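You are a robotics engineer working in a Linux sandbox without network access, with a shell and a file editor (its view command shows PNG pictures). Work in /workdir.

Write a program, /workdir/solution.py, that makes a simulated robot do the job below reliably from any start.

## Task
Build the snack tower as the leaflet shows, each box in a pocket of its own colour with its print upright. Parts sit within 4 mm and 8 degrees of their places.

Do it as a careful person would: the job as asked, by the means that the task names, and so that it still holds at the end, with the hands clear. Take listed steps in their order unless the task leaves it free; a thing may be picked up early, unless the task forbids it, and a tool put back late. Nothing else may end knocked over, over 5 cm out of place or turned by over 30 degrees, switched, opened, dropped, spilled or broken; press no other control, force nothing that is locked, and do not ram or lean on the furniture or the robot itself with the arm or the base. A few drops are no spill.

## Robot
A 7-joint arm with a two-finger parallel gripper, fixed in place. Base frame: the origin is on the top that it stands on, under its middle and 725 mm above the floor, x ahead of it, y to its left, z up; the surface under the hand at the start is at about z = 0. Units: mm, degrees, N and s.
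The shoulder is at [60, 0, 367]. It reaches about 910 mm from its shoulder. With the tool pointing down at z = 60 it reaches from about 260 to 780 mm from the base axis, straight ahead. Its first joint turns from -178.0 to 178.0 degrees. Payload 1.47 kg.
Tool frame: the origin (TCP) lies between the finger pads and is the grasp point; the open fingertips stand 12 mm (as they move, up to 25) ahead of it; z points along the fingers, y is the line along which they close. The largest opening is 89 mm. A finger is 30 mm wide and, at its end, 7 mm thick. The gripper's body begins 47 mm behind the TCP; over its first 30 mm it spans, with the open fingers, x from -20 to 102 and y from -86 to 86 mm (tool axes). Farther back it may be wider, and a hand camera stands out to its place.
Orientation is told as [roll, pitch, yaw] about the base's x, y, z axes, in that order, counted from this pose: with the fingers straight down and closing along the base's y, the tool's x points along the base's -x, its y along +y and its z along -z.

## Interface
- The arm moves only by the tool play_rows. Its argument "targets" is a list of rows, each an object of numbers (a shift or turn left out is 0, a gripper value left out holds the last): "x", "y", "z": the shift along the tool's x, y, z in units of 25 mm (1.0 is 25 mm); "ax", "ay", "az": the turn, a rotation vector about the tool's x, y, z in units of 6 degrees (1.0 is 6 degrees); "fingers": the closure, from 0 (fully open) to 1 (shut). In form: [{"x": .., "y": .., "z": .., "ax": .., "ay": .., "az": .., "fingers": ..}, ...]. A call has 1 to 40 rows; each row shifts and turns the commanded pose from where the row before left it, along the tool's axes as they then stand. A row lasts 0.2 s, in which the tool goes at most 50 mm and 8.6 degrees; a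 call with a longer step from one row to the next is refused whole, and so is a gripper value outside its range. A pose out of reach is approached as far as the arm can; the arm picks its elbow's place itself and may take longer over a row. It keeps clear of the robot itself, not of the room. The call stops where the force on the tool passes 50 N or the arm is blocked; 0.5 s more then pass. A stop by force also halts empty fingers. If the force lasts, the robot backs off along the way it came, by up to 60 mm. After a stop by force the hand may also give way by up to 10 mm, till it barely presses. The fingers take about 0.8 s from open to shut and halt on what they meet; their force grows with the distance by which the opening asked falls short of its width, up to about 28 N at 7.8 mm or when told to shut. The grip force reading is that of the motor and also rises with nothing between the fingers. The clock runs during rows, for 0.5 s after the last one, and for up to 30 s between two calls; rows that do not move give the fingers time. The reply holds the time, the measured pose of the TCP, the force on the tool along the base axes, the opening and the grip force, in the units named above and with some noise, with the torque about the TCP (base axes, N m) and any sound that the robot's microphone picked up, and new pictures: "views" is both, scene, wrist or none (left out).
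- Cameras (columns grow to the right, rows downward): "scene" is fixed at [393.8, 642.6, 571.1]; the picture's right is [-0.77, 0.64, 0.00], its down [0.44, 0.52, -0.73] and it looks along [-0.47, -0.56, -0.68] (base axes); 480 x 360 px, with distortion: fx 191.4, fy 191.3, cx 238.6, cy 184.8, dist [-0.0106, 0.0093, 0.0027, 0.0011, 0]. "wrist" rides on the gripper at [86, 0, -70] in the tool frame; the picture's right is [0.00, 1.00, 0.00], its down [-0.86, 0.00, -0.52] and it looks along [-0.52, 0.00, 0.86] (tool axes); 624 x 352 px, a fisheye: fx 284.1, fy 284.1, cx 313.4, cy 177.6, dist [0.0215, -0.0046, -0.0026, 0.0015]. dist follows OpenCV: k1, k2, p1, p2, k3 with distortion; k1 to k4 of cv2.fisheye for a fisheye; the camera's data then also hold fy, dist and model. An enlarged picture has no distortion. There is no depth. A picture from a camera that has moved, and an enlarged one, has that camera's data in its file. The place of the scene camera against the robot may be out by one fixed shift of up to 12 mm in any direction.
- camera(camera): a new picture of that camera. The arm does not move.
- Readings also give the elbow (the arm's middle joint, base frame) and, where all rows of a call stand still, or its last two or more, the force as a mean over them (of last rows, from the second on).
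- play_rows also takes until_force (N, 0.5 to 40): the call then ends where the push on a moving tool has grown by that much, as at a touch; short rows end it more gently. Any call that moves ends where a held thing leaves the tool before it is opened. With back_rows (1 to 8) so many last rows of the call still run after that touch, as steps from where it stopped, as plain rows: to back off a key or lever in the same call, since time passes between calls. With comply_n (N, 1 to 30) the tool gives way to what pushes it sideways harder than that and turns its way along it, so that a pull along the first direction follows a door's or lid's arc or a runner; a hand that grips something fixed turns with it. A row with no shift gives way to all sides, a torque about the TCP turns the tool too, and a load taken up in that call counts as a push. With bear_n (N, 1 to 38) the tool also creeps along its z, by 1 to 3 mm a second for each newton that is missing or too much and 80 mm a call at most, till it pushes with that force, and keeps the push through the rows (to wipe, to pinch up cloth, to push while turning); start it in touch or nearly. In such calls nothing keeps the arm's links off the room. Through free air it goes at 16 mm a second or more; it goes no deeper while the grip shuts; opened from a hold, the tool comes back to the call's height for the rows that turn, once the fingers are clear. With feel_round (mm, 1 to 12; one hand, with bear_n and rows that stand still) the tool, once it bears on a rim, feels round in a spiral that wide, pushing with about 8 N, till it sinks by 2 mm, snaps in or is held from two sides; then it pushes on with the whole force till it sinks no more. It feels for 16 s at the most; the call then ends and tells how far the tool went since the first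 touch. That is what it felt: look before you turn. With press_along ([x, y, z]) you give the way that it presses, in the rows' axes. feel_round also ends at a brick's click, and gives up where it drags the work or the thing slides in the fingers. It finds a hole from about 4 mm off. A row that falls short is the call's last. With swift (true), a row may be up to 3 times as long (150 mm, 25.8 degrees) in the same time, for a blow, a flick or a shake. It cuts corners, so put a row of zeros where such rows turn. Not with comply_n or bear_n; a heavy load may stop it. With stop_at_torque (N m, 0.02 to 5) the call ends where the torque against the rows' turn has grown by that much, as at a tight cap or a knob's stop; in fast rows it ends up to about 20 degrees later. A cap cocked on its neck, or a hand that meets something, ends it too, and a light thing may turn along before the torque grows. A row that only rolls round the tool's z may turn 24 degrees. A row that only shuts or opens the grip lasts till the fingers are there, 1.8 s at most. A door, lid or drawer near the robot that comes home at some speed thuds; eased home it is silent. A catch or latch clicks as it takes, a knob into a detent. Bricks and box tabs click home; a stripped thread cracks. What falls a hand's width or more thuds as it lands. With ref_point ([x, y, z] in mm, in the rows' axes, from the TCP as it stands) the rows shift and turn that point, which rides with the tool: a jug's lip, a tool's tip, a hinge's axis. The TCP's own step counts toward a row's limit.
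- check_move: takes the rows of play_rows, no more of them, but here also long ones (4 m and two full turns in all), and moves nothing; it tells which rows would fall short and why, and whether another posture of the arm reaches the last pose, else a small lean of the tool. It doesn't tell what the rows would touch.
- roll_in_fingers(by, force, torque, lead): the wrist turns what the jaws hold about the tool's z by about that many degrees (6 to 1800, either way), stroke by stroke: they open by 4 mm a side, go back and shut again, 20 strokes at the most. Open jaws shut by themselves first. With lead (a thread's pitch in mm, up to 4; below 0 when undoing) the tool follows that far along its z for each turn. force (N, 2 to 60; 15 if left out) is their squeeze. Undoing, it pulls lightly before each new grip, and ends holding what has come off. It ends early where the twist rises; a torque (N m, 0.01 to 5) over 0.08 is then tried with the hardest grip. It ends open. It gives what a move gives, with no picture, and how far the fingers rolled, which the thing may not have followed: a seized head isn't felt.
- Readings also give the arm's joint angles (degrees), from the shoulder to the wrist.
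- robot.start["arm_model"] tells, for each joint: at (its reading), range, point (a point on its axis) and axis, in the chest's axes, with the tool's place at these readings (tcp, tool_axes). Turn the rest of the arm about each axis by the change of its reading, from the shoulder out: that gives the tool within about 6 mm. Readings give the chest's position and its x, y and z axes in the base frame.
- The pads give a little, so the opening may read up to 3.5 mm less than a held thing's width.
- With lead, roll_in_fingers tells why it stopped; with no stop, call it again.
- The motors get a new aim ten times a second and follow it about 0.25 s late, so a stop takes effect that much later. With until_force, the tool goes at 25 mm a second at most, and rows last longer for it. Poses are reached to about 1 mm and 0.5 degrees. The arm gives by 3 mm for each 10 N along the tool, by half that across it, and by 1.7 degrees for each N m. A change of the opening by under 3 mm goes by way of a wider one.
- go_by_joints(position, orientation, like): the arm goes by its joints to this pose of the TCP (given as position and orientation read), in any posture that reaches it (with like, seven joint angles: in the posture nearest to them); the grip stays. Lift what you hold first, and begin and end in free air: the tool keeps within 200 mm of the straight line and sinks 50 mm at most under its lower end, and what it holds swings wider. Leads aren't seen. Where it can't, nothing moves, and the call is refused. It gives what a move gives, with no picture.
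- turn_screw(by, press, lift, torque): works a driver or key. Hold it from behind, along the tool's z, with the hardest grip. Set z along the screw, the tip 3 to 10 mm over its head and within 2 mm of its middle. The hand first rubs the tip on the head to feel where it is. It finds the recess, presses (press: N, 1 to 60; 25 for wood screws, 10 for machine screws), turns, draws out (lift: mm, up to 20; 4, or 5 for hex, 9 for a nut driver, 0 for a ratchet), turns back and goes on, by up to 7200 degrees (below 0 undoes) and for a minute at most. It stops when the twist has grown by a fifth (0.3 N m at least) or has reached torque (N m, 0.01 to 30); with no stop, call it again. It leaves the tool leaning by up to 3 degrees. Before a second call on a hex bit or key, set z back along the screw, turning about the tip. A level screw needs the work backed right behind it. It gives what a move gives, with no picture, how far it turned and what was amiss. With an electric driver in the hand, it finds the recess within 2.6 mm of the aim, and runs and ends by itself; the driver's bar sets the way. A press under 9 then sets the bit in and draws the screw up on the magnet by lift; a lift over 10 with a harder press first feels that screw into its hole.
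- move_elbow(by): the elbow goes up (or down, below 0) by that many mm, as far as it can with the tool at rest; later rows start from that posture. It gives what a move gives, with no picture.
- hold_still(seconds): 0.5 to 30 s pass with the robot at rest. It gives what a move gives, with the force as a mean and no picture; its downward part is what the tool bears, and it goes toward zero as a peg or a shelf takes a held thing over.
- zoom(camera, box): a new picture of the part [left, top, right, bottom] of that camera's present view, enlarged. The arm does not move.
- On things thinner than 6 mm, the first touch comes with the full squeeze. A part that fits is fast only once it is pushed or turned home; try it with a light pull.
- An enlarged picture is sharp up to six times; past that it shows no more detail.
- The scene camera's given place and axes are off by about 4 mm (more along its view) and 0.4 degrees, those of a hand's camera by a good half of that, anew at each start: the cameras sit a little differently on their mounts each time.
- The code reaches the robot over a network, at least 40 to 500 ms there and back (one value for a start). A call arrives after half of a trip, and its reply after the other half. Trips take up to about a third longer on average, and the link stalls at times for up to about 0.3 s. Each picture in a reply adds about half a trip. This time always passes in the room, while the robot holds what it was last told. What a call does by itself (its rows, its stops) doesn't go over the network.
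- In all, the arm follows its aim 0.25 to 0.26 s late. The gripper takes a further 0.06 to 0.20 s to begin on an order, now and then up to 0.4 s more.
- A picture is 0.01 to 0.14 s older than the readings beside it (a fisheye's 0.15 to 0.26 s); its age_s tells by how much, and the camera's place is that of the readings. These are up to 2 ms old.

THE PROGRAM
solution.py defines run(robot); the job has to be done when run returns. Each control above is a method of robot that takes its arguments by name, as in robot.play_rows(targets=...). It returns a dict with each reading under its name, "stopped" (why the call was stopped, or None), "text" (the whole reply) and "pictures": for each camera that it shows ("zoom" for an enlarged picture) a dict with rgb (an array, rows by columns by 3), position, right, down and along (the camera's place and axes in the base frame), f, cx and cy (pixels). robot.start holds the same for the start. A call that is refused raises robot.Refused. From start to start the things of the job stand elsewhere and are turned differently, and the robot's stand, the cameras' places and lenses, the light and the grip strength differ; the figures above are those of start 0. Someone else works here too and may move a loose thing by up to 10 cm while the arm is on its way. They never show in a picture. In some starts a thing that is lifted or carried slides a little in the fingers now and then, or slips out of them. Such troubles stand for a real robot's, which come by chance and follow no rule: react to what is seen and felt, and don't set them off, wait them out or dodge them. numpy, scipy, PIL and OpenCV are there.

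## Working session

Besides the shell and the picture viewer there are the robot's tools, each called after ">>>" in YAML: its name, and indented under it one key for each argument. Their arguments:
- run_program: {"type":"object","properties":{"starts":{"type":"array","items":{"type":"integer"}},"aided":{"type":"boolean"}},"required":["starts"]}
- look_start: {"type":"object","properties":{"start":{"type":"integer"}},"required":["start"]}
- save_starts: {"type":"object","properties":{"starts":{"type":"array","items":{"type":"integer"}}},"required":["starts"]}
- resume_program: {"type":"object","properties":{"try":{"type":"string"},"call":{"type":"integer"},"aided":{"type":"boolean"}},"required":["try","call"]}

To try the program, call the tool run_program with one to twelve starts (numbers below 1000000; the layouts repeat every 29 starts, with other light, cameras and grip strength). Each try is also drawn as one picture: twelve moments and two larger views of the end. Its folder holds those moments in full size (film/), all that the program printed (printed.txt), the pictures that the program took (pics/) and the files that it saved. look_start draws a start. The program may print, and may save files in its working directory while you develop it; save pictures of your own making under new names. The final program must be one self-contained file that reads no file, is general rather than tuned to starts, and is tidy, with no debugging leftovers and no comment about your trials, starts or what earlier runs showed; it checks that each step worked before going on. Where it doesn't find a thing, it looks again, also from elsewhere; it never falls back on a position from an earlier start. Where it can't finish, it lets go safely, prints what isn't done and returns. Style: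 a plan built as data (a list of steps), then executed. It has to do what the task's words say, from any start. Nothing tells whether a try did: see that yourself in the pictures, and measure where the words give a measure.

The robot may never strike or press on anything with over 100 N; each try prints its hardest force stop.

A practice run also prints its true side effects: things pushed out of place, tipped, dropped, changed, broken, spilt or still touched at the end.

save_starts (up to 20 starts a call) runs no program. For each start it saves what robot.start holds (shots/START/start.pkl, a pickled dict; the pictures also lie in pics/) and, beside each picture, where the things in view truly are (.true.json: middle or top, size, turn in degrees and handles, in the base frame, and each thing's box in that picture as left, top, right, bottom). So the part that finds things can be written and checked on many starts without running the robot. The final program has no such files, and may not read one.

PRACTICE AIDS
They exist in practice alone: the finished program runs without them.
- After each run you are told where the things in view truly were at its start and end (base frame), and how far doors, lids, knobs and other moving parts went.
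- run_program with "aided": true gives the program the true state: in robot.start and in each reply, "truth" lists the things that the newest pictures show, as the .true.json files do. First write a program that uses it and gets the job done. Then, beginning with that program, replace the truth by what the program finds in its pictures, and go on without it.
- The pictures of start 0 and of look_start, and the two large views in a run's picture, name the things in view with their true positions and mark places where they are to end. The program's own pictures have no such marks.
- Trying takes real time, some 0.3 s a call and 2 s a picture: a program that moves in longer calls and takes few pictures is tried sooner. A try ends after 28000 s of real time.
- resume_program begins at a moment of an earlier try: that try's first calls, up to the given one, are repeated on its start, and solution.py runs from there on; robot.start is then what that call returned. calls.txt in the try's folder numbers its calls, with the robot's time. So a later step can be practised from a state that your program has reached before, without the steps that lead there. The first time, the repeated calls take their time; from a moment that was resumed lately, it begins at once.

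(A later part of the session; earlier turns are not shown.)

```bash
cd /workdir && cat src/p8_plan.py; sed -n 1,200p src/p9_build.py
```

```text
# ---------------------------------------------------------------- planning how to take a thing and set it down

# The fingers close across this width, turned by any of the yaws about the thing's z. They aim at one of the
# heights and reach past it by one of the depths; band is the half width and the heights of what a pad can touch.
Grip = namedtuple("Grip", "width yaws heights depths band cost")


def box_grips(kind):
    width, thickness, height = 2 * kind.half
    heights, depths = (height - 14, height - 22, height / 2), (12, 6, 0, -6)
    return [Grip(thickness, (0, 180), heights, depths, (width / 2, 0, height), 0),
            Grip(width, (90, 270), heights, depths, (thickness / 2, 0, height), 0.7)]


GRIPS = {**{kind: box_grips(kind) for kind in BOXES},
         POST: [Grip(42, range(0, 360, 15), (66,), (14, 4), (1, 21, 84), 0)],
         TIER: [Grip(40, range(0, 360, 15), (44,), (13, 6), (1, 28, 58), 0)],
         FLOWER: [Grip(52, range(0, 360, 60), (66,), (16, 12), (15, 63, 69), 0),
                  Grip(58, range(30, 360, 60), (66,), (14, 8), (1, 63, 69), 1.0)]}

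Grasps = namedtuple("Grasps", "poses widths costs")             # the tool's poses in the thing's frame
Move = namedtuple("Move", "cost grasp width goal to_take to_set")    # the last two: postures in free air

TIGHT, ROOMY = 2.0, 20.0       # the least gap beside a thing, and in free air


@lru_cache(maxsize=None)
def grasps_of(kind):
    found = []
    for grip in GRIPS[kind]:
        poses = np.array([shift(z=height) @ turn("z", yaw) @ turn("y", tilt) @ DOWN @ shift(z=depth - finger_tip(grip.width))
                          for yaw, tilt, height, depth in product(grip.yaws, range(-135, 136, 15), grip.heights, grip.depths)])
        band = lattice(steps(-grip.band[0], grip.band[0], 2), steps(*grip.band[1:], 2))
        across = np.cross(poses[:, :3, 1], UP)
        touched = (band[:, :1] * across[:, None] + band[:, 1:] * UP - poses[:, None, :3, 3]) @ poses[:, :3, :3]
        back = finger_tip(grip.width) - touched[..., 2]
        share = ((np.abs(touched[..., 0]) < 15) & (back > 0) & (back < 38)).sum(1)
        share = share / share.max()
        centres, radii = hand_spheres(grip.width + SPARE)
        fits = clearance(kind.solids, carry(poses, centres[radii > 1]), radii[radii > 1]) > 3
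        found += [(pose, grip.width, grip.cost + 0.4 * (1 / part - 1))
                  for pose, part, ok in zip(poses, share, fits) if ok and part > 0.25]
    return Grasps(*map(np.array, zip(*found)))


@lru_cache(maxsize=None)
def hull_of(kind):
    """Points spread over the thing."""
    points = np.vstack([edges_of(solid, 1e3 * UP, 8)[0] for solid in kind.solids] + [skin_of(solid, 14)[0] for solid in kind.solids])
    return points[np.unique(np.round(points / 9), axis=0, return_index=True)[1]]


def lean_cost(poses):
    """A price for how far the tool leans from pointing down; it may not point up."""
    lean = 180 - tilt_of(poses)
    return np.where(lean < 96, (lean / 55) ** 2, np.inf)


def gap_cost(gaps, least, ample):
    return np.where(gaps > least, 2 * np.clip((ample - gaps) / (ample - least), 0, 1) ** 2, np.inf)


class Planner:
    def __init__(self, arm, world):
        self.arm, self.world = arm, world

    def reach(self, poses, widths, solids, widely):
        """For each pose of the open hand, what it costs to get there and the best posture for it."""
        costs, postures = np.full(len(poses), np.inf), np.zeros((len(poses), 7))
        hand = costs.copy()
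        for width in set(widths):
            same = np.flatnonzero((widths == width) & np.isfinite(lean_cost(poses)))
            hand[same] = gap_cost(hand_gaps(solids, poses[same], width + SPARE), TIGHT, 9)
        possible = np.flatnonzero(np.isfinite(hand))
        if len(possible):
            q, which = self.arm.chain.postures(poses[possible], widely)
            if len(q):
                total = hand[possible[which]] + self.arm.chain.strain(q) + gap_cost(self.arm.link_gaps(solids, q), 8, 35)
                order = np.argsort(-total)
                costs[possible[which[order]]], postures[possible[which[order]]] = total[order], q[order]
        return costs, postures

    def way_out(self, q, direction, least, solids, opening, load=None, left=()):
        """The posture in which a straight way from q first comes into free air, at least so far off; else None.

        load: points of what the hand holds; left: the solids of what stands between its open fingers at first.
        """
        distances = np.arange(0, least + 130, 10)
        poses = np.array([shift(*direction * d) for d in distances]) @ self.arm.chain.forward(q[None])[0][0]
        path, reached = self.arm.chain.solve(poses, np.tile(q, (len(poses), 1)))
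        gaps = self.arm.gaps(solids, path, opening)
        smooth = np.abs(np.diff(path, axis=0, prepend=path[:1])).max(1) < 0.15
        passable = np.logical_and.accumulate(reached & smooth & (gaps > TIGHT - 0.5))
        if left:
            gaps = np.minimum(gaps, hand_gaps(left, poses, opening))
        if load is not None:
            loaded = self.arm.gaps(solids, path, opening, load)
            passable &= np.logical_and.accumulate(loaded > min(loaded[0], 0) - 2.5)
            gaps = np.minimum(gaps, loaded)
        ends = np.flatnonzero(passable & (distances >= least))
        if not len(ends) or gaps[ends].max() < ROOMY / 2:
            return None
        return path[ends[np.minimum(gaps[ends], ROOMY).argmax()]]

    def ways(self, q, kind, grasp, width, solids):
        """From the posture that holds the thing: free air for the empty hand, straight back, and with the thing, straight up."""
        pose = self.arm.chain.forward(q[None])[0][0]
        own = placed(kind.solids, pose @ inverse(grasp))
        back = self.way_out(q, -pose[:3, 2], 50, solids, width + SPARE, left=own)
        up = None if back is None else self.way_out(q, UP, 30, solids, width, carry(inverse(grasp), hull_of(kind)))
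        return None if up is None else (back, up)

    def cheapest(self, thing, grasps, goals, takes=None, widely=False):
        """The best move of the thing to one of the goals (poses with prices), or None; takes: postures for the grasps."""
        solids = self.world.obstacles(thing)
        poses = np.array([pose for pose, _ in goals])[:, None] @ grasps.poses
        prices = np.array([price for _, price in goals])[:, None] + grasps.costs + 1.5 * lean_cost(poses)
        order = np.argsort(prices, None)[:min(np.isfinite(prices).sum(), 2400)]
        best, leaving = None, {}
        for first in range(0, len(order), 200):
            at, by = np.unravel_index(order[first:first + 200], prices.shape)
            if best and prices[at[0], by[0]] > best.cost - 0.3:
                break
            costs, postures = self.reach(poses[at, by], grasps.widths[by], solids, widely)
            costs += prices[at, by]
            for k in np.argsort(costs)[:12]:
                if costs[k] >= (best.cost if best else np.inf):
                    break
                details = thing.kind, grasps.poses[by[k]], grasps.widths[by[k]], solids
                if by[k] not in leaving:
                    leaving[by[k]] = (None, None) if takes is None else self.ways(takes[by[k]], *details)
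                arriving = leaving[by[k]] and self.ways(postures[k], *details)
                if arriving:
                    best = Move(costs[k], *details[1:3], goals[at[k]][0], leaving[by[k]][0], arriving[1])
        return best

    def transfer(self, thing, choices, spurned=()):
        """The best way to take the thing and set it on a goal; the choices, lists of goals, are tried in turn.

        Grasps like the spurned ones cost more.
        """
        grasps, solids = grasps_of(thing.kind), self.world.obstacles(thing)
        surcharge = lean_cost(thing.pose @ grasps.poses) + sum(3.0 * within(grasps.poses, other, 12, 20) for other in spurned)

        @lru_cache(maxsize=None)
        def taking(widely):
            costs, postures = self.reach(thing.pose @ grasps.poses, grasps.widths, solids, widely)
            return grasps._replace(costs=grasps.costs + costs + surcharge), postures

        best = None
        for goals, widely in product(filter(None, choices), (False, True)):
            if not best or best.cost > min(price for _, price in goals) + (7 if widely else 1.5):
                priced, postures = taking(widely)
                move = self.cheapest(thing, priced, goals, postures, widely)
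                best = min(filter(None, (best, move)), key=lambda m: m.cost, default=None)
        return best

    def spots(self, thing, near, count=6):
        """Free places on the table, within easy reach."""
        points = carry(self.world.table, lattice(*(steps(70 - h, h - 70, 35) for h in TABLE_HALF), [0]))
        solids = self.world.solids(thing) + STAND
        room = np.min([clearance(solids, points[:, None] + z * UP, np.zeros(1), 200) for z in (5, 40, 80)], 0)
        room -= thing.kind.half[0]
        out = norm(points - (60, 0, 0))
        costs = gap_cost(room, 20, 90) + ((out - 480) / 200) ** 2 + norm(points - near) / 600
        chosen = []
        while len(chosen) < count and np.isfinite(costs.min()):
            chosen.append((points[costs.argmin()], costs.min()))
            costs[norm(points - chosen[-1][0]) < 110] = np.inf
        return [(point, cost - chosen[0][1]) for point, cost in chosen]

    def standing_goals(self, thing, price):
        return [(shift(*point) @ turn("z", yaw), price + cost)
                for point, cost in self.spots(thing, thing.middle) for yaw in range(0, 360, 30)]

    def lying_goals(self, thing, price):
        """Places where the thing lies with its top toward the robot, from where it is easily stood up."""
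        goals = []
        for (point, cost), rest in product(self.spots(thing, thing.middle), thing.kind.rests[1:]):
            for pose, aside in product(twins(thing.kind, resting(thing.kind, rest)), (-40, 0, 40)):
                heading = np.degrees(np.arctan2(-point[1], 60 - point[0]) - np.arctan2(pose[1, 2], pose[0, 2]))
                if tilt_of(pose) < 120:
                    goals.append((shift(*point) @ turn("z", heading + aside) @ pose, price + cost))
        return goals


# ---------------------------------------------------------------- the job

# seats: where the parts go, in the frame of their carrier; depth: how far they slide in.
Step = namedtuple("Step", "text kind carrier seats depth")

PLAN = [
    Step("centre post into the base", POST, BASE, [shift(z=BASE_FLOOR)], 18),
    Step("red boxes into the red pockets", RED_BOX, BASE, [at @ shift(z=BASE_FLOOR) for at in BASE_POCKETS[0::2]], 22),
    Step("blue boxes into the blue pockets", BLUE_BOX, BASE, [at @ shift(z=BASE_FLOOR) for at in BASE_POCKETS[1::2]], 22),
    Step("upper tier onto the post", TIER, POST, [shift(z=SHOULDER)], 16),
    Step("green boxes into the green pockets", GREEN_BOX, TIER, [at @ shift(z=TIER_FLOOR) for at in TIER_POCKETS], 16),
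    Step("flower into the tier's hub", FLOWER, TIER, [shift(z=STEM_SEAT)], 58 - STEM_SEAT),
]

SURVEY = [(-130, 480), (170, 480), (130, 160), (130, -160), (170, -480), (-130, -480), (-150, -130)]     # table's frame
SQUEEZE = 12.0         # the fingers are told to close this much further than a thing is wide
MISHAPS = 10           # in one step, before it is given up


class Builder:
    def __init__(self, robot):
        self.arm = Arm(robot)
        self.eyes = Eyes(self.arm)
        self.world = self.planner = None
        self.held = None          # the thing in the fingers,
        self.hold = None          # its pose in the tool's frame,
        self.held_width = None    # and its width there
        self.taken_at = None      # the tool's pose when it took that thing
        self.spurned = []         # grasps that have come to nothing since a part last went in

    # ------------------------------------------------------------ keeping the picture of the table true

    def airspace(self):
        """What the arm keeps clear of on its way; while things are missing, that is all the room they might take."""
        solids, missing = self.world.obstacles(self.held), self.world.missing()
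        if missing:
            solids.append(block(HAND, *2 * TABLE_HALF, 0, 290 if LEAFLET in missing else 112, self.world.table))
        return solids

    def view_of(self, target, distance, cost_of=from_above, span=None, through=()):
        """A list with one picture of the target, or none if the camera can't get there."""
        screens = self.world.solids(*through) + STAND + COLUMN if through else STAND + COLUMN
        if not self.eyes.go_to_see(target, self.airspace(), distance, cost_of, screens):
            return []
        return [self.eyes.shoot(target, span) if span else self.eyes.shoot()]

    def find_the_table(self):
        self.arm.fingers(OPEN)
        self.arm.line(shift(z=max(0, 390 - self.arm.pose[2, 3])) @ self.arm.pose)
        unknown = [block(HAND, 4000, 4000, -100, 290), cylinder(HAND, 3000, 0, 1500, shift(60), bore=900)]
        views = []
        for bearing in sorted((-75, -15, 45, 100), key=lambda b: -b * np.sign(self.arm.q[0])):
            if self.eyes.go_to_see((shift(60) @ turn("z", bearing) @ shift(400))[:3, 3], unknown, 540, from_above):
                views.append(self.eyes.shoot())
        if not views:
            raise Trouble("the table can't be seen")
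        self.world = World(find_table(views))
        self.planner = Planner(self.arm, self.world)
        self.eyes.lens.gains = white_balance(views, self.world.table)
        return views

    def survey(self, bearing=None):
        """Pictures of the whole table, from above or leaning toward a bearing."""
        price = from_above if bearing is None else from_way(-way_up(bearing, 30))
        return [view for x, y in SURVEY for view in self.view_of((self.world.table @ shift(x, y))[:3, 3], 480, price)]

    def calibrate(self, views):
        """Finds how the camera sits on the hand, from views all round the base."""
        base = self.world.all_of(BASE)[0]
        close = []
        for bearing, slant, roll in ((0, 0, 0), (90, 36, 90), (180, 45, 180), (270, 36, 270)):
            price = from_way(-way_up(yaw_of(self.world.table) + bearing, slant), turn("z", roll)[:3, 0])
            close += self.view_of(base.middle, 290, price, 130)
        for reach in (8, 4, 2):
            fit(base, views + close, self.world.scenery(base), reach=reach, lens=self.eyes.lens)
        return close

    def get_to_know_the_table(self):
        views = self.find_the_table()
        for bearing in (None, 0, 180):
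            views += self.survey(bearing)
            for kind in (LEAFLET, BASE):
                if kind in self.world.missing():
                    self.world.discover(kind, views)
            if not {LEAFLET, BASE} & set(self.world.missing()):
                self.world.discover_all(views + self.calibrate(views))
                return
        raise Trouble("the base or the leaflet can't be found")

    def take_stock(self, views, **where):
        """Drops what the views show to be gone, and looks for all that is missing."""
        for thing in list(self.world.things):
            if thing in self.world.things and thing.kind not in FIXTURES:
                if sum(self.world.is_gone(thing, view) for view in views) >= min(2, len(views)):
                    self.world.forget(thing)
        for heights in ((4,), (4, 35, 95)):
            for step in PLAN:
                if step.carrier is BASE and BASE in self.world.missing():
                    self.world.discover(BASE, views, **where)
                self.find_seated(step, views)
            self.world.discover_all(views, heights=heights, **where)

    def find_seated(self, step, views):
        """Notes missing parts that turn out to sit in the step's seats."""
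        for seat in self.free_seats(step):
            if step.kind in self.world.missing():
                search = Search(step.kind, views, self.world.scenery())
                sighting = max((search.judge(seat @ turn("z", yaw), trust(2, 3)) for yaw in (0, 30)[:1 + (step.kind is FLOWER)]),
                               key=lambda s: s.share)
                if search.convinces(sighting) and sighting.purity > 0.5 and self.sits(sighting.thing, seat):
                    self.note_seated(sighting.thing, seat, self.world.all_of(step.carrier)[0])
                    self.world.things.append(sighting.thing)

    def search_near(self, point):
        """Looks round a point from three sides, and then all over the table if things are still missing."""
        self.arm.fingers(OPEN)
        point = point * (1, 1, 0)
        views = [view for bearing in (60, 180, 300)
                 for view in self.view_of(point, 400, from_way(-way_up(yaw_of(self.world.table) + bearing, 30)))]
        if views:
            self.take_stock(views, frame=shift(*point), half=(260, 260))

    def search_everywhere(self, kind):
        """Looks over the table, each time from elsewhere, till a missing thing of this kind is found."""
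        self.arm.fingers(OPEN)
        views, before = [], len(self.world.all_of(kind))
        for bearing in (None, 0, 120, 240):
            views = views[-len(SURVEY):] + self.survey(bearing)
            self.take_stock(views)
            if len(self.world.all_of(kind)) > before or kind not in self.world.missing():
                return
        raise Trouble(f"a {kind.name} can't be found")

    def lost(self, thing, why):
        place = thing.middle
        self.world.forget(thing)
        return Missing(f"the {thing.kind.name} {why}", place)

    def confirm(self, thing, view):
        """Brings the thing's pose up to date, if the view shows it."""
        found = self.world.track(thing, view)
        if found is False or (found is None and self.world.is_gone(thing, view)):
            raise self.lost(thing, "isn't where it was")

    def examine(self, thing):
        """Looks closely at a loose thing, to know just how it lies and which end is up."""
        last_way = None
        for _ in range(3):
            def price(ways, _):
                cost = 1.5 * np.arccos(-ways[:, 2])
                if thing.kind in BOXES:
                    cost += 8 * np.maximum(0.55 - np.abs(ways @ thing.pose[:3, 1]), 0)
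                return cost if last_way is None else cost + 12 * np.maximum(ways @ last_way - 0.8, 0)
            views = self.view_of(thing.middle, 240, price, thing.kind.half.max() + 45, through=[thing])
            if not views:
                break
            if not self.world.study(thing, views[0]):
                raise self.lost(thing, "isn't where it was")
            side = self.world.print_side(thing) if thing.kind in BOXES else 1
            if side < 0:
                thing.pose = end_for_end(thing.kind, thing.pose)
            if abs(side) > 0.06 and (last_way is not None or tilt_of(thing.pose) < 1):
                return
            last_way = views[0].pose[:3, 2]

    # ------------------------------------------------------------ seats

    def free_seats(self, step):
        taken = [thing.pose[:3, 3] for thing in self.world.all_of(step.kind) if thing.carrier]
        seats = [carrier.pose @ seat for carrier in self.world.all_of(step.carrier) for seat in step.seats
                 if carrier.carrier or carrier.kind is BASE]
        return [seat for seat in seats if all(norm(seat[:3, 3] - place) > 15 for place in taken)]

    @staticmethod
    def sits(thing, seat):
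        centre = shift(z=thing.kind.half[2])
        twin = nearest_twin(thing.kind, seat, thing.pose)
        if thing.kind is FLOWER:
            return norm(thing.middle - (seat @ centre)[:3, 3]) < 4 and tilt_of(thing.pose) < 7
        return within(thing.pose @ centre, twin @ centre, 3.5, 7)

    @staticmethod
    def note_seated(thing, seat, carrier):
        """The thing stands level in its seat, a little toward where it was seen."""
        aside = (thing.middle - seat[:3, 3])[:2] / 2
        thing.pose, thing.carrier, thing.leans = shift(*aside) @ nearest_twin(thing.kind, seat, thing.pose), carrier, False

    def seat_goals(self, step, thing):
        """The free seats that no stray thing lies across."""
        strays = [solid for other in self.world.things if other is not thing and not other.carrier
                  and other.kind is not BASE for solid in other.solids]
        seats = [seat for seat in self.free_seats(step)
                 if clearance(strays, carry(seat, hull_of(step.kind))[None], np.zeros(1))[0] > 1]
        return [(twin, 0) for seat in seats for twin in twins(step.kind, seat)]

    # ------------------------------------------------------------ handling

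    def go(self, goal, why, **options):
        if not self.arm.line(goal, **options):
            raise Trouble(f"{why}: {self.arm.reply['stopped'] or 'the arm fell short'}")
```

```bash
cd /workdir && sed -n 200,460p src/p9_build.py; cat dev/log.py; cat build.sh
```

```text
            raise Trouble(f"{why}: {self.arm.reply['stopped'] or 'the arm fell short'}")

    def take(self, thing, move):
        arm, planned = self.arm, thing.pose @ move.grasp
        arm.fingers(move.width + SPARE)
        arm.travel(self.airspace(), move.to_take)
        self.confirm(thing, self.eyes.shoot())
        goal, away = thing.pose @ move.grasp, arm.aim
        if not within(goal, planned, 5, 10):
            thing.views = []
            raise Trouble(f"the {thing.kind.name} has shifted")
        arm.settle(goal @ shift(z=-apart(goal, arm.pose)[0]))
        if not arm.line(goal @ inverse(arm.pose) @ arm.aim, pitch=5, until_force=5):
            arm.line(away)
            raise self.lost(thing, "was touched too early")
        arm.settle(goal)
        arm.fingers(move.width - SQUEEZE)
        if not -6 < arm.width - move.width < 4:
            arm.fingers(min(OPEN, max(arm.width, move.width) + SPARE))
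            arm.line(away)
            raise self.lost(thing, "wasn't gripped well")
        self.held, self.hold, self.held_width = thing, inverse(arm.pose) @ thing.pose, move.width
        self.taken_at, arm.opening, thing.views, thing.carrier = arm.pose, move.width, [], None
        self.lift()

    def load(self):
        return carry(self.hold, hull_of(self.held.kind))

    def lift(self):
        up = self.planner.way_out(self.arm.q, UP, 30, self.world.obstacles(self.held), self.held_width, self.load())
        rise = 40 if up is None else self.arm.chain.forward(up[None])[0][0, 2, 3] - self.arm.pose[2, 3]
        self.go(shift(z=rise) @ self.arm.aim, "lifting", pitch=15)
        self.check_grip()

    def check_grip(self):
        """Notes where the held thing is now, or that it has left the fingers."""
        thing = self.held
        thing.pose = self.arm.pose @ self.hold
        if self.arm.width < self.held_width - SQUEEZE + 2:
            self.held = None
            raise self.lost(thing, "slipped out")

    def measure_hold(self, view):
        """Finds how the thing lies in the fingers."""
        self.check_grip()
        thing, scenery = self.held, self.world.scenery(self.held)
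        downs = np.array([UP, self.arm.pose[:3, :3] @ self.taken_at[2, :3]])     # it may have slid along either
        spread = np.linalg.inv(trust((1.2, 0.7, 1.2), (1.5, 1.2 + 2 * norm(downs[0] - downs[1]), 2), self.arm.pose))
        spread[:3, :3] += 8 * downs.T @ downs
        trial = Thing(thing.kind, thing.pose)
        share, _ = fit(trial, [view], scenery, np.linalg.inv(spread), reach=5)
        if share < 0.75:
            for slide, swing in product((0, 8, 16), (0, -12, 12, -24, 24)):
                other = Thing(thing.kind, shift(z=-slide) @ self.arm.pose @ shift(z=10) @ turn("y", swing) @ shift(z=-10) @ self.hold)
                other_share, _ = fit(other, [view], scenery, trust((4, 0.7, 4), (1.5, 6, 3), self.arm.pose), reach=6)
                if other_share > share + 0.08:
                    trial, share = other, other_share
        if share < 0.35:
            raise Trouble(f"the {thing.kind.name} can't be made out in the fingers")
        thing.pose, self.hold = trial.pose, inverse(self.arm.pose) @ trial.pose

    def follow_tower(self, step, view):
        """Brings the base and the step's carrier up to date."""
        for kind in dict.fromkeys((BASE, step.carrier)):
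            self.confirm(self.world.all_of(kind)[0], view)

    def hold_over(self, goal_of, height, step=None):
        """Brings the held thing over its goal by sight, and returns the tool's pose that would set it there."""
        for _ in range(3):
            view = self.eyes.shoot()
            self.measure_hold(view)
            if step:
                self.follow_tower(step, view)
            tool = goal_of() @ inverse(self.hold)
            if hand_gaps(self.world.obstacles(self.held), tool[None], self.held_width + SPARE / 2)[0] < 0:
                raise Trouble("the hand has no room, as the part lies in it")
            rise = self.arm.pose[2, 3] - tool[2, 3]
            level = shift(z=max(rise, height)) @ tool
            settled = rise < height + 12 and within(level, self.arm.pose, 3, 2.5)
            if rise > height + 12:
                self.go(level, "lining up", pitch=15)
                self.go(shift(z=height + 6) @ tool, "lowering", pitch=10, until_force=5)
            else:
                self.go(shift(z=height) @ tool, "lining up", pitch=10)
            if settled:
                break
        self.arm.settle(shift(z=height) @ tool)
        return tool

    def lower(self, tool, force=3):
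        """Lowers the held thing gently till it touches; returns how far short of that pose of the tool it stopped."""
        self.arm.line(shift(z=tool[2, 3] - self.arm.pose[2, 3] - 3.5) @ self.arm.aim, pitch=2, until_force=force)
        self.check_grip()
        return self.arm.pose[2, 3] - tool[2, 3]

    def push_home(self, tool, depth):
        """Lowers the held thing into a seat of this depth, by feel if it meets the rim; tells whether it is down."""
        short = self.lower(tool)
        if short > depth - 7:
            self.arm.feel_round(4, 8)
            short = self.arm.pose[2, 3] - tool[2, 3]
        if 1.5 < short <= depth - 7:
            short = self.lower(tool, 10)
        return short < 4

    def let_go(self):
        arm, thing = self.arm, self.held
        thing.pose, self.held = arm.pose @ self.hold, None
        arm.fingers(self.held_width + SPARE)
        back = self.planner.way_out(arm.q, -arm.pose[:3, 2], 50, self.world.obstacles(thing), arm.opening, left=thing.solids)
        distance = 60 if back is None else apart(arm.chain.forward(back[None])[0][0], arm.pose)[0]
        self.go(arm.aim @ shift(z=-distance), "drawing back", pitch=12)

    def insert(self, step, goal):
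        """Puts the held thing into its seat, and looks whether it sits there."""
        thing, carrier = self.held, self.world.all_of(step.carrier)[0]
        seat = inverse(carrier.pose) @ goal
        for _ in range(3):
            tool = self.hold_over(lambda: carrier.pose @ seat, step.depth + 5, step)
            if self.push_home(tool, step.depth):
                break
            self.go(shift(z=step.depth + 10 + tool[2, 3] - self.arm.pose[2, 3]) @ self.arm.aim, "backing out", pitch=10)
        else:
            raise Trouble(f"the {thing.kind.name} doesn't go in")
        self.let_go()
        view = self.eyes.shoot()
        self.follow_tower(step, view)
        thing.pose = carrier.pose @ seat
        if self.world.track(thing, view, trust((1.5, 1.5, 1), 2)) is False or not self.sits(thing, carrier.pose @ seat):
            raise self.lost(thing, "doesn't seem to sit right")
        self.note_seated(thing, carrier.pose @ seat, carrier)

    def set_down(self, goal):
        thing = self.held
        self.lower(self.hold_over(lambda: goal, 8))
        self.let_go()
        thing.pose, thing.leans = self.world.laid_down(thing), False

    def put_away(self):
        """Frees the hand: sets what it holds on a free place, or else lowers it where it is."""
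        thing = self.held
        try:
            self.lift()
            grasp = Grasps(inverse(self.hold)[None], np.array([self.held_width]), np.zeros(1))
            goals = self.planner.standing_goals(thing, 0) + self.planner.lying_goals(thing, 3)
            move = self.planner.cheapest(thing, grasp, goals, widely=True) if goals else None
            if move:
                self.arm.travel(self.airspace(), move.to_set, self.load())
                self.set_down(move.goal)
        except Missing:
            raise
        except Trouble as trouble:
            print(f"  {trouble}")
        if self.held:
            self.check_grip()
            self.arm.line(shift(z=-lowest(thing.solids) - 3) @ self.arm.aim, pitch=4, until_force=3)
            self.let_go()
            raise self.lost(thing, "had to be let go")

    # ------------------------------------------------------------ the steps

    def next_part(self, step):
        """A stray thing that lies on the tower, else the step's loose part that is easiest to get at."""
        base = self.world.all_of(BASE)[0]
        loose = [thing for thing in self.world.things if thing.kind in GRIPS and not thing.carrier]
        on_tower = [thing for thing in loose if norm((thing.middle - base.middle)[:2]) < 95]
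        parts = on_tower or [thing for thing in loose if thing.kind is step.kind]
        return min(parts, key=lambda thing: (thing.failures, tilt_of(thing.pose) > 20, -self.room_round(thing)), default=None)

    def room_round(self, thing):
        others = [solid for other in self.world.things if other is not thing and other.kind in GRIPS for solid in other.solids]
        return clearance(others, thing.middle[None, None], np.zeros(1), 100)[0]

    def advance(self, step):
        """Moves one part: into its seat if that can be done, else to where it is better placed for that."""
        if BASE in self.world.missing():
            return self.search_everywhere(BASE)
        thing = self.next_part(step)
        if thing is None:
            return self.search_everywhere(step.kind)
        thing.failures += 1
        self.examine(thing)
        seats = self.seat_goals(step, thing) if thing.kind is step.kind else []
        choices = [seats, self.planner.standing_goals(thing, 5), self.planner.lying_goals(thing, 14)]
        move = self.planner.transfer(thing, choices, self.spurned)
        if move is None:
            raise Trouble(f"the {thing.kind.name} can't be taken")
        self.spurned.append(move.grasp)
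        self.take(thing, move)
        self.arm.travel(self.airspace(), move.to_set, self.load())
        if any(move.goal is seat for seat, _ in seats):
            self.insert(step, move.goal)
            self.spurned = []
        else:
            self.set_down(move.goal)
            thing.failures = 0
            self.spurned.pop()

    def recover(self, trouble):
        """Gets the hand free and the picture of the table true again."""
        for _ in range(3):
            print(f"  {trouble}")
            try:
                if self.held:
                    self.put_away()
                if isinstance(trouble, Missing):
                    self.search_near(trouble.place)
                return
            except Trouble as further:
                trouble = further

    def look_over_tower(self):
        """Looks at the tower from three sides; parts that have left their seats count as loose again."""
        self.arm.fingers(OPEN)
        middle = self.world.all_of(BASE)[0].middle + 70 * UP
        views = [view for bearing in (70, 180, 290)
                 for view in self.view_of(middle, 340, from_way(-way_up(yaw_of(self.world.table) + bearing, 50)), 160)]
        if views:
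            self.take_stock(views)

    def unfinished(self):
        return [step for step in PLAN if sum(bool(thing.carrier) for thing in self.world.all_of(step.kind)) < len(step.seats)]

    def build(self):
        """Works on the first unfinished step till none is left or one has failed too often."""
        turns_left = {step.text: 2 * len(step.seats) + MISHAPS for step in PLAN}
        while self.unfinished():
            step = self.unfinished()[0]
            turns_left[step.text] -= 1
            if turns_left[step.text] < 0:
                return
            try:
                self.advance(step)
                if not self.unfinished():
                    self.look_over_tower()
            except Trouble as trouble:
                self.recover(trouble)


class Missing(Trouble):
    """A thing isn't where it should be."""

    def __init__(self, text, place):
        super().__init__(text)
        self.place = place


def run(robot):
    builder = Builder(robot)
    try:
        builder.get_to_know_the_table()
    except Trouble as trouble:
        print(f"Nothing is built: {trouble}.")
        return
    builder.build()
    for step in PLAN:
        print(("NOT DONE: " if any(step is left for left in builder.unfinished()) else "done: ") + step.text)


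# ======== development logging only
import pickle, traceback, os
_L = open('log.txt', 'w'); _S = dict(n=0, truth=None, pending=None, B=None, t0=time.time())
def _log(*a):
    B = _S['B']; print(f"[{B.arm.reply['clock']:.0f}s v{_S['n']}]", *a, file=_L, flush=True)
def _r(x, n=1): return np.round(np.asarray(x, float), n).tolist()
def _err(th):
    T = [t for t in (_S['truth'] or []) if t['name'] == th.kind.name]
    if not T: return ''
    t = min(T, key=lambda t: norm(np.array(t['centre']) - th.middle)); per = 360 / th.kind.fold
    return f" ERR{_r(th.middle - t['centre'])} tilt{float(tilt_of(th.pose)):.1f}/{t['tilt']} yaw{(yaw_of(th.pose) - t['yaw'] + per / 2) % per - per / 2:.1f}"
def _desc(th): return f"{th.kind.name[:6]}{_r(th.middle, 0)}t{float(tilt_of(th.pose)):.0f}{'L' if th.leans else ''}"
def _flush():
    if _S['pending'] is None: return
    n, v = _S['pending']; _S['pending'] = None; W = _S['B'].world
    im = np.clip(v.raw[..., ::-1] * 1.3, 0, 255).astype(np.uint8).copy()
    if W:
        for th in W.things:
            px, d = v.project(th.middle)
            if d < 0 or not v.shows(px, -200) or th.kind in FIXTURES: continue
            P = carry(th.pose, contour_of(th, v, W.solids(th), float(max(1, 4 * d / v.f))).points); uv, d = v.project(P)
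            for u in uv[(d > 5) & v.shows(uv, 0)]: im[int(round(u[1])), int(round(u[0]))] = (0, 255, 255)
    cv2.putText(im, str(n), (4, 20), 0, .7, (0, 255, 255), 2); cv2.imwrite(f'v{n:03d}.jpg', im, [1, 88])
class _Robot:
    def __init__(s, r): s.r = r; s.start = r.start; s.Refused = r.Refused
    def __getattr__(s, name):
        def call(**k):
            _flush()
            try: out = getattr(s.r, name)(**k)
            except s.Refused as e: _log('  REFUSED', name, e); raise
            if name == 'zoom': _S['truth'] = out.get('truth'); _S.setdefault('all', []).append(_S['truth'])
            elif out.get('stopped') and _S['B'] and 'as much as was asked' not in out['stopped']: _log('  STOP', name, out['stopped'][:110], _r(out['force']), _r(out['position']))
            return out
        return call
def _wrap(cls, name, after, before=None):
    f = getattr(cls, name)
    def g(self, *a, **k):
        t = time.process_time(); pre = before(self, *a) if before else None
        out = f(self, *a, **k); _S['dt'] = time.process_time() - t; _S['pre'] = pre; after(self, out, *a); return out
    setattr(cls, name, g)
def _state():
    B = _S['B']; W = B.world
    return dict(table=W.table, things=[(t.kind.name, t.pose, t.leans, W.things.index(t.carrier) if t.carrier in W.things else None) for t in W.things], gains=B.eyes.lens.gains, error=B.eyes.lens.error, q=B.arm.q, width=B.arm.width, hold=B.hold, held=W.things.index(B.held) if B.held in W.things else None) if W else {}
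_views = []
def _shot(self, v, *a):
    _S['n'] += 1; _S['pending'] = (_S['n'], v)
    p = v.reported
    pickle.dump(dict(rgb=cv2.imencode('.jpg', v.raw, [1, 97, cv2.IMWRITE_JPEG_SAMPLING_FACTOR, cv2.IMWRITE_JPEG_SAMPLING_FACTOR_444])[1], position=p[:3, 3], right=p[:3, 0], down=p[:3, 1], along=p[:3, 2], f=v.f, cx=v.centre[0], cy=v.centre[1], truth=_S['truth'], tool=self.arm.pose, width=self.arm.width, state=_state()), open(f"p{_S['n']:03d}.pkl", 'wb'))
_wrap(Eyes, 'shoot', _shot)
_fit = fit
def fit(*a, **k):
    _S['fit'] = _fit(*a, **k); return _S['fit']
_wrap(World, 'discover', lambda s, o, kind, *a: _log('discover', kind.name, _desc(s.last.thing) if o else 'FAIL ' + _desc(s.last.thing), _r(s.last[1:], 2), f"{_S['dt']:.1f}s"))
_wrap(World, 'track', lambda s, o, th, *a: _log('  track', _desc(th), o, _r(_S['fit'], 2), 'moved', _r(apart(_S['pre'], th.pose)), _err(th)), lambda s, th, *a: th.pose.copy())
_wrap(World, 'print_side', lambda s, o, *a: _log('  print', _r(o, 3)))
_wrap(World, 'forget', lambda s, o, th: _log('forget', _desc(th)))
_wrap(Builder, 'calibrate', lambda s, o, *a: _log('lens', _r(s.eyes.lens.error[:3, 3], 2), _r(np.degrees(rotvec_of(s.eyes.lens.error)), 2), _r(s.eyes.lens.gains, 2), _r(_S['fit'], 2), 'table', _r(s.world.table[:2, 3]), _r(yaw_of(s.world.table))))
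def _mv(s, m, th, *a):
    if m is None: return _log('PLAN none', _desc(th), f"{_S['dt']:.1f}s")
    _log('PLAN', _desc(th), f"cost {m.cost:.1f} w{m.width:.0f} lean {180 - tilt_of(th.pose @ m.grasp):.0f}/{180 - tilt_of(m.goal @ m.grasp):.0f} to {_r(m.goal[:3, 3], 0)} t{float(tilt_of(m.goal)):.0f} {_S['dt']:.1f}s")
_wrap(Planner, 'transfer', _mv)
def _mh(s, o, v):
    d = s.hold @ shift(z=s.held.kind.half[2]); p = _S['pre'] @ shift(z=s.held.kind.half[2])
    _log('  hold', _r(_S['fit'], 2), 'd', _r(d[:3, 3] - p[:3, 3]), _r(np.degrees(rotvec_of(d @ inverse(p)))), 'w', s.arm.width, _err(s.held))
_wrap(Builder, 'measure_hold', _mh, lambda s, v: s.hold.copy())
_wrap(Builder, 'lower', lambda s, o, tool, *a: _log('  lower short', _r(o), 'off', _r(s.arm.pose[:2, 3] - tool[:2, 3]), 'F', _r(s.arm.reply['force'])))
_wrap(Arm, 'feel_round', lambda s, o, *a: _log('  FEEL', _r(s.pose[:3, 3] - _S['pre']), s.reply['text'][:200].replace('\n', ' ')), lambda s, *a: s.pose[:3, 3].copy())
_rec = Builder.recover
def _recover(s, trouble): _log('TROUBLE', trouble); return _rec(s, trouble)
Builder.recover = _recover
_init = Builder.__init__
def _binit(s, robot): _init(s, robot); _S['B'] = s
Builder.__init__ = _binit
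_run = run
_print = print
def print(*a, **k):
    if k: _print(*a, **k)
    elif str(a[0]).startswith(('NOT', 'Noth')): _L.write(a[0] + '\n'); _print(a[0][:22])
_tr = {}
def _final():
    B = _S['B']; T = {}
    for t in _S.get('all', [])[-3:]:
        for x in t or []: T[(x['name'], tuple(x['centre']))] = x
    T = list(T.values()); base = [t for t in T if t['name'] == 'tower base']
    if not base: return
    F = shift(*base[-1]['centre'][:2]) @ turn('z', base[-1]['yaw']); out = []
    for step in PLAN:
        up = {BASE: 0, POST: 12, TIER: 96}[step.carrier]
        for seat in step.seats:
            c = (F @ shift(z=up) @ seat @ shift(z=step.kind.half[2]))[:3, 3]
            near = [t for t in T if t['name'] == step.kind.name and norm(t['centre'] - c) < 30]
            out.append(step.kind.name[:3] + (f"{norm((near[-1]['centre'] - c)[:2]):.1f}/{near[-1]['centre'][2] - c[2]:.0f}/{near[-1]['tilt']}" if near else '?'))
    _log('FINAL', ' '.join(out))
def run(robot):
    try: _run(_Robot(robot))
    except Exception:
        _L.write(traceback.format_exc()); raise
    finally:
        _flush(); _final(); _log('END real', round(time.time() - _S['t0']), 'cpu', round(time.process_time())); pickle.dump(_state(), open('end.pkl', 'wb'))
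#!/bin/bash
cd /workdir; cat src/p*.py "$@" > solution.py; python3 -m py_compile solution.py
```

```bash
cd /workdir && cat dev/v.py dev/ed.py dev/lib.py dev/smoke.py; grep -n -a 'PLAN flower' runs/011_start0/log.txt | head -3; awk '/PLAN flower/{f=1} f' runs/011_start0/log.txt | cut -c1-260 | head -60
```

```text
# usage: v.py run n n n ... -> /tmp/m.png
import sys,cv2,numpy as np,glob
run=sys.argv[1]; ns=[]
for a in sys.argv[2:]:
    if '/' in a or 'start' in a: run=a
    elif '-' in a: x,y=map(int,a.split('-')); ns+=[(run,n) for n in range(x,y+1)]
    else: ns.append((run,int(a)))
ims=[cv2.imread(glob.glob(f'/workdir/runs/*{r}')[-1]+f'/v{n:03d}.jpg') for r,n in ns]
cols=min(len(ims),3 if len(ims)<=6 else 4); s=520 if cols<=3 else 400
ims=[cv2.resize(i,(s,s),interpolation=cv2.INTER_AREA) for i in ims]
M=np.zeros((-(-len(ims)//cols)*s,cols*s,3),np.uint8)
for k,i in enumerate(ims): M[k//cols*s:k//cols*s+s,k%cols*s:k%cols*s+s]=i
cv2.imwrite('/tmp/m.png',M)
def sub(p,a,b):
    import glob
    p=glob.glob('/workdir/src/'+p+'*')[0]; s=open(p).read(); assert s.count(a)==1,(p,s.count(a),a); open(p,'w').write(s.replace(a,b))
def between_(p,a,b,new):
    import glob
    p=glob.glob('/workdir/src/'+p+'*')[0]; s=open(p).read(); assert s.count(a)==1,(p,s.count(a),a); i=s.index(a); j=s.index(b,i) if b else len(s); open(p,'w').write(s[:i]+new+s[j:])
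import glob,json,os,sys,pickle,time
for _f in sorted(glob.glob('/workdir/src/p*.py')): exec(compile(open(_f).read(),_f,'exec'))
KINDS={k.name:k for k in (RED_BOX,BLUE_BOX,GREEN_BOX,BASE,POST,TIER,FLOWER)}
def loadpic(f):
    f=os.path.splitext(f)[0]; j=json.load(open(f+'.json')); j['rgb']=cv2.imread(f+'.png')[...,::-1].copy(); return j
def loadview(f,lens,opening=OPEN):
    v=View(loadpic(f),lens); v.hand=placed(finger_solids(opening)+PALM[:1],v.reported@inverse(MOUNT)); v.name=f; return v
def truth(s):
    T={}
    for c in ('scene','wrist'):
        for t in json.load(open(f'/workdir/shots/{s%29}/pics/000_{c}.true.json'))['things']: T[(t['name'],tuple(t['centre']))]=t
    return list(T.values())
def true_thing(t):
    k=KINDS[t['name']]; c=t['centre']
    return Thing(k,shift(c[0],c[1],c[2]-k.half[2])@turn('z',t['yaw']))
def draw(v,things,others=(),scale=1,gain=1.3,im=None,all_edges=False):
    if im is None: im=cv2.resize(np.clip(v.raw[...,::-1]*gain,0,255).astype(np.uint8),None,fx=scale,fy=scale,interpolation=cv2.INTER_CUBIC)
    for th in things:
        oth=[s for o in things if o is not th for s in o.solids]+list(others)
        pitch=float(max(1,4*norm(th.middle-v.eye)/v.f/scale))
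        P=np.vstack([edges_of(s,v.eye,pitch)[0] for s in th.solids]) if all_edges else carry(th.pose,contour_of(th,v,oth,pitch).points)
        uv,d=v.project(P)
        for u in ((uv[(d>5)&v.shows(uv,0)]+.5)*scale-.5): im[int(round(u[1])),int(round(u[0]))]=(0,255,255)
    return im
def sheet(ims,cols,path='/tmp/m.png',size=None):
    if size: ims=[cv2.resize(i,(size,int(size*i.shape[0]/i.shape[1])),interpolation=cv2.INTER_AREA) for i in ims]
    h=max(i.shape[0] for i in ims); w=max(i.shape[1] for i in ims); M=np.zeros((-(-len(ims)//cols)*h,cols*w,3),np.uint8)
    for k,i in enumerate(ims): M[k//cols*h:k//cols*h+i.shape[0],k%cols*w:k%cols*w+i.shape[1]]=i
    cv2.imwrite(path,M)
np.set_printoptions(precision=2,suppress=True,linewidth=170)
def load_data(path):
    D=pickle.load(open(path,'rb')); lens=Lens(); out={'table':D['table'],'lens':lens}
    for k in D:
        if not isinstance(D[k],list): continue
        out[k]=[]
        for p in D[k]:
            p=dict(p); p['rgb']=cv2.imdecode(p['rgb'],1); v=View(p,lens)
            v.hand=placed(finger_solids(p.get('width',OPEN))+PALM[:1],v.reported@inverse(MOUNT)); v.truth=p.get('truth'); v.tool=p.get('tool'); out[k].append(v)
    return out
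def show(v,gain=1.3,scale=1): return draw(v,[],gain=gain,scale=scale)
def compare(things,T,verbose=False):
    """errors of found things against truth list"""
    out=[]
    for t in T:
        if t['name'] not in KINDS: continue
        c=np.array(t['centre']); same=[th for th in things if th.kind.name==t['name']]
        if not same: out.append(f"MISSING {t['name']} {c}"); continue
        th=min(same,key=lambda th:norm(th.middle-c)); d=norm(th.middle-c); tl=float(tilt_of(th.pose)); tl=min(tl,180-tl) if th.kind in BOXES else tl
        per=360/th.kind.fold; dy=(yaw_of(th.pose)-t['yaw']+per/2)%per-per/2 if t['tilt']<10 else 0
        if verbose or d>4 or abs(tl-t['tilt'])>4 or abs(dy)>6: out.append(f"{t['name']} {c} d={th.middle-c} tilt {tl:.0f}/{t['tilt']} dyaw {dy:.1f}")
    return out
KINDS.update({k.name:k for k in FIXTURES}); ALLKINDS=dict(KINDS)
for k in FIXTURES: del KINDS[k.name]
def world_from(st):
    W=World(st['table']); W.things=[Thing(ALLKINDS[n],p) for n,p,*_ in st['things']]
    for th,(n,p,l,c) in zip(W.things,st['things']): th.leans=l; th.carrier=None if c is None else W.things[c]
    return W
def load_p(run,n,lens=None):
    p=pickle.load(open(f'{run}/p{n:03d}.pkl','rb')); p['rgb']=cv2.imdecode(p['rgb'],1); st=p['state']
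    if lens is None:
        lens=Lens()
        if st: lens.gains,lens.error=st['gains'],st['error']
    v=View(p,lens); v.hand=placed(finger_solids(p['width'])+PALM[:1],v.reported@inverse(MOUNT)); v.state=st; v.truth=p['truth']; v.tool=p['tool']; return v
class FakeRobot:
    def __init__(s,n): s.start=pickle.load(open(f'/workdir/shots/{n%29}/start.pkl','rb'))
exec(open('/workdir/dev/lib.py').read())
run=sys.argv[1]; v=load_p(run,int(sys.argv[2])); B=Builder(FakeRobot(int(run.split('start')[1])))
B.world=W=world_from(v.state); B.planner=P=Planner(B.arm,W)
for k in range(30):
    if not B.unfinished(): break
    step=B.unfinished()[0]; th=B.next_part(step); t=time.time(); seats=B.seat_goals(step,th)
    m=P.transfer(th,[seats,P.standing_goals(th,5),P.lying_goals(th,14)])
    if m is None: print('none',th.kind.name,th.middle); break
    direct=any(m.goal is s for s,_ in seats)
    print(th.kind.name,th.middle,f"t{tilt_of(th.pose):.0f} cost {m.cost:.1f} w{m.width:.0f} lean {180 - tilt_of(th.pose @ m.grasp):.0f}/{180 - tilt_of(m.goal @ m.grasp):.0f}",m.grasp[:3,3],direct,round(time.time()-t,1))
    th.pose=m.goal
    if direct: th.carrier=W.all_of(step.carrier)[0]
246:[802s v111] PLAN flower[289.0, -710.0, 35.0]t0 cost 0.4 w52 lean 15/15 to [325.0, -193.0, 124.0] t0 0.2s
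275:[894s v124] PLAN flower[71.0, -480.0, 15.0]t70 cost 2.5 w58 lean 25/45 to [323.0, -192.0, 124.0] t0 0.1s
310:[1030s v138] PLAN flower[98.0, -464.0, 15.0]t70 cost 2.4 w58 lean 40/30 to [324.0, -194.0, 124.0] t0 0.1s
[802s v111] PLAN flower[289.0, -710.0, 35.0]t0 cost 0.4 w52 lean 15/15 to [325.0, -193.0, 124.0] t0 0.2s
[811s v112]   track flower[288.0, -710.0, 35.0]t0 True [0.92, 143.0] moved [1.6, 0.2]  ERR[-1.2, 0.0, 0.1] tilt0.0/0 yaw0.2
[823s v113]   hold [0.85, 135.0] d [-0.4, 2.0, -4.1] [-2.7, -1.1, 0.6] w 51.6  ERR[1.0, -0.5, 1.6] tilt2.6/3 yaw-0.1
[823s v113]   track tower [323.0, -193.0, 19.0]t0 True [0.89, 145.0] moved [0.9, 0.1]  ERR[-0.7, 0.3, 0.2] tilt0.1/0 yaw-0.2
[823s v113]   track upper [324.0, -193.0, 125.0]t0 True [0.92, 275.0] moved [1.9, 0.1]  ERR[-0.3, 0.5, 0.2] tilt0.1/0 yaw-0.1
[826s v114]   hold [0.84, 126.0] d [0.0, -0.6, -0.2] [-0.1, 0.2, -0.4] w 51.6  ERR[0.9, -0.3, 1.3] tilt0.5/0 yaw0.4
[826s v114]   track tower [324.0, -193.0, 19.0]t0 True [0.91, 151.0] moved [0.3, 0.1]  ERR[-0.4, 0.5, 0.2] tilt0.1/0 yaw-0.3
[826s v114]   track upper [324.0, -192.0, 125.0]t0 True [0.92, 271.0] moved [0.1, 0.1]  ERR[-0.1, 0.7, 0.2] tilt0.1/0 yaw-0.1
[834s v114]   lower short 9.6 off [0.2, -1.1] F [0.7, -0.2, 1.1]
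[835s v114]   lower short 9.5 off [1.2, -1.6] F [-0.4, 0.8, 1.2]
[836s v115]   hold [0.83, 127.0] d [0.1, 0.1, 0.5] [0.2, 0.1, 0.2] w 51.6  ERR[1.4, -0.5, 1.9] tilt0.3/1 yaw0.7
[836s v115]   track tower [323.0, -192.0, 19.0]t0 True [0.93, 155.0] moved [0.4, 0.1]  ERR[-0.7, 0.7, 0.2] tilt0.1/0 yaw-0.4
[836s v115]   track upper [323.0, -192.0, 125.0]t0 True [0.93, 263.0] moved [0.1, 0.1]  ERR[-0.6, 0.8, 0.2] tilt0.1/0 yaw-0.1
[844s v115]   lower short 9.0 off [0.3, -0.1] F [0.5, -0.4, 0.9]
[846s v115]   lower short 8.9 off [1.1, -1.0] F [-0.7, 1.0, 1.4]
[847s v116]   hold [0.83, 127.0] d [0.3, 0.1, -0.2] [-0.1, -0.1, -0.1] w 51.6  ERR[1.8, -0.8, 1.9] tilt0.2/1 yaw0.6
[847s v116]   track tower [323.0, -192.0, 19.0]t0 True [0.94, 154.0] moved [0.2, 0.0]  ERR[0.4, 0.6, 0.2] tilt0.1/0 yaw-0.5
[847s v116]   track upper [323.0, -192.0, 125.0]t0 True [0.89, 268.0] moved [0.4, 0.6]  ERR[0.1, 0.8, 0.2] tilt0.1/0 yaw0.2
[853s v116]   lower short 8.9 off [0.7, -0.8] F [1.0, 0.4, 0.1]
[855s v116]   lower short 8.8 off [1.3, -1.4] F [1.0, -0.4, 1.3]
[856s v116] TROUBLE the flower topper doesn't go in
[860s v117]   hold [0.31, 117.0] d [-1.0, 0.4, 0.6] [-0.1, -1.9, -0.1] w 51.6  ERR[0.0, -0.3, 1.3] tilt1.8/1 yaw0.2
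[864s v118]   hold [0.82, 136.0] d [-0.5, 0.3, -0.3] [0.5, 0.3, 0.4] w 51.6  ERR[-0.1, 0.1, 0.6] tilt0.3/1 yaw-0.2
[870s v118]   lower short 1.1 off [0.1, 0.9] F [-0.7, 1.0, 0.6]
[874s v119] forget flower[74.0, -447.0, 35.0]t0
[874s v119] TROUBLE the flower topper isn't where it was
[886s v122] discover flower topper flower[71.0, -481.0, 15.0]t70 [0.67, 4518.45, 0.82] 1.7s
[892s v123]   track flower[71.0, -480.0, 15.0]t70 True [0.7, 147.0] moved [0.2, 0.2]  ERR[-1.2, -0.1, 0.7] tilt70.0/71 yaw27.7
[894s v124]   track flower[71.0, -480.0, 15.0]t70 True [0.72, 148.0] moved [0.2, 0.2]  ERR[-1.0, -0.3, 0.7] tilt70.0/71 yaw-1.6
[894s v124] PLAN flower[71.0, -480.0, 15.0]t70 cost 2.5 w58 lean 25/45 to [323.0, -192.0, 124.0] t0 0.1s
[899s v125]   track flower[70.0, -482.0, 15.0]t70 True [0.95, 138.0] moved [3.4, 3.9]  ERR[-1.9, -1.9, 0.7] tilt70.0/71 yaw2.2
[914s v126]   hold [0.93, 139.0] d [-2.1, -0.7, 1.4] [-3.5, 2.5, 4.3] w 56.4  ERR[-1.4, -0.0, -0.3] tilt2.4/2 yaw0.5
[914s v126]   track tower [323.0, -192.0, 19.0]t0 None [0.0, 0.0] moved [0.0, 0.0]  ERR[0.4, 0.6, 0.2] tilt0.1/0 yaw-0.5
[914s v126]   track upper [323.0, -193.0, 125.0]t0 True [0.84, 72.0] moved [0.6, 0.5]  ERR[-0.2, 0.2, 0.2] tilt0.1/0 yaw-0.2
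[916s v127]   hold [0.92, 141.0] d [0.4, -0.3, -0.1] [-0.1, 1.2, 0.1] w 56.4  ERR[-1.5, -0.1, 0.2] tilt1.3/3 yaw0.6
[916s v127]   track tower [323.0, -192.0, 19.0]t0 None [0.0, 0.0] moved [0.0, 0.0]  ERR[0.4, 0.6, 0.2] tilt0.1/0 yaw-0.5
[916s v127]   track upper [323.0, -193.0, 125.0]t0 True [0.87, 68.0] moved [0.3, 0.2]  ERR[0.1, 0.3, 0.2] tilt0.1/0 yaw-0.1
[920s v127]   lower short 29.7 off [0.2, 0.4] F [-0.4, 0.4, 1.0]
[920s v127]   STOP play_rows stopped in row 5: it sank and bears again, or is held from two sides; the commanded pose is now the measured o [-0.4, 0.9, 1.9] [327.9, -190.0, 209.6]
[936s v127]   FEEL [1.1, -3.0, -22.1] clock: 936.1 position: [327.9, -190.0, 209.6] orientation: [2.6, 43.1, 58.5] force: [-0.4, 0.9, 1.9] mean force: [-0.09, 0.05, 6.99] wrist_torque: [0.0, 0.04, -0.01] width: 56.4 gripper_force: 24.4 jo
[938s v127]   lower short 7.8 off [1.8, -2.3] F [-0.8, -0.3, 1.9]
[939s v128]   hold [0.92, 140.0] d [-0.0, -0.4, 0.1] [-0.5, 0.4, -0.5] w 56.4  ERR[-1.6, -1.3, -0.4] tilt2.7/3 yaw-0.1
[939s v128]   track tower [323.0, -192.0, 19.0]t0 None [0.0, 0.0] moved [0.0, 0.0]  ERR[-0.6, 0.6, 0.2] tilt0.1/0 yaw-0.5
[939s v128]   track upper [324.0, -193.0, 125.0]t0 True [0.87, 71.0] moved [1.4, 0.4]  ERR[0.4, -0.1, 0.2] tilt0.1/0 yaw-0.5
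[941s v129]   hold [0.92, 139.0] d [0.0, 0.1, 0.1] [0.7, 0.2, 0.8] w 56.4  ERR[-1.7, -0.8, -0.3] tilt1.3/6 yaw0.3
[941s v129]   track tower [323.0, -192.0, 19.0]t0 None [0.0, 0.0] moved [0.0, 0.0]  ERR[-0.6, 0.6, 0.2] tilt0.1/0 yaw-0.5
[941s v129]   track upper [324.0, -193.0, 125.0]t0 True [0.71, 74.0] moved [0.2, 0.6]  ERR[0.4, 0.0, 0.2] tilt0.1/0 yaw0.1
[946s v129]   lower short 29.5 off [0.9, 0.2] F [-0.1, -0.1, 1.0]
[964s v129]   FEEL [2.3, 0.8, -0.7] clock: 963.7 position: [330.9, -186.9, 231.0] orientation: [1.1, 40.8, 58.2] force: [-0.3, -0.3, 7.7] mean force: [-0.17, 0.14, 7.83] wrist_torque: [-0.03, -0.01, 0.02] width: 56.4 gripper_force: 24.1
[965s v130]   hold [0.94, 140.0] d [0.2, -0.4, 0.4] [-0.3, 0.2, -0.1] w 56.4  ERR[-1.6, -1.8, -0.1] tilt0.2/7 yaw0.0
[965s v130]   track tower [323.0, -192.0, 19.0]t0 None [0.0, 0.0] moved [0.0, 0.0]  ERR[-0.6, 0.6, 0.2] tilt0.1/0 yaw-0.5
[965s v130]   track upper [324.0, -194.0, 125.0]t0 True [0.74, 76.0] moved [0.7, 0.2]  ERR[0.2, -0.6, 0.2] tilt0.1/0 yaw0.3
[969s v130]   lower short 29.2 off [0.7, -0.0] F [0.0, -0.2, 1.8]
[986s v130]   FEEL [2.7, 0.7, -0.7] clock: 986.2 position: [330.4, -187.3, 230.9] orientation: [0.9, 40.6, 58.4] force: [0.0, -0.4, 7.5] mean force: [-0.15, 0.12, 7.81] wrist_torque: [-0.05, -0.01, 0.03] width: 56.4 gripper_force: 24.2 
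[987s v130] TROUBLE the flower topper doesn't go in
[995s v131]   hold [0.83, 139.0] d [-1.1, -0.0, -0.1] [0.0, 0.9, 0.1] w 56.4  ERR[-0.3, -3.4, -1.1] tilt0.8/10 yaw0.8
[998s v132]   hold [0.85, 139.0] d [-0.5, 0.0, 0.3] [-0.0, -0.3, 0.2] w 56.4  ERR[-0.3, -3.5, -1.2] tilt0.1/11 yaw0.7
[1004s v132]   lower short -2.1 off [-0.1, 0.3] F [-0.3, 0.0, 1.5]
[1011s v133]   track flower[60.0, -448.0, 41.0]t7L False [0.26, 156.0] moved [0.0, 0.0]  ERR[-39.3, 15.9, 26.5] tilt6.9/70 yaw26.4
[1011s v133] forget flower[60.0, -448.0, 41.0]t7L
```

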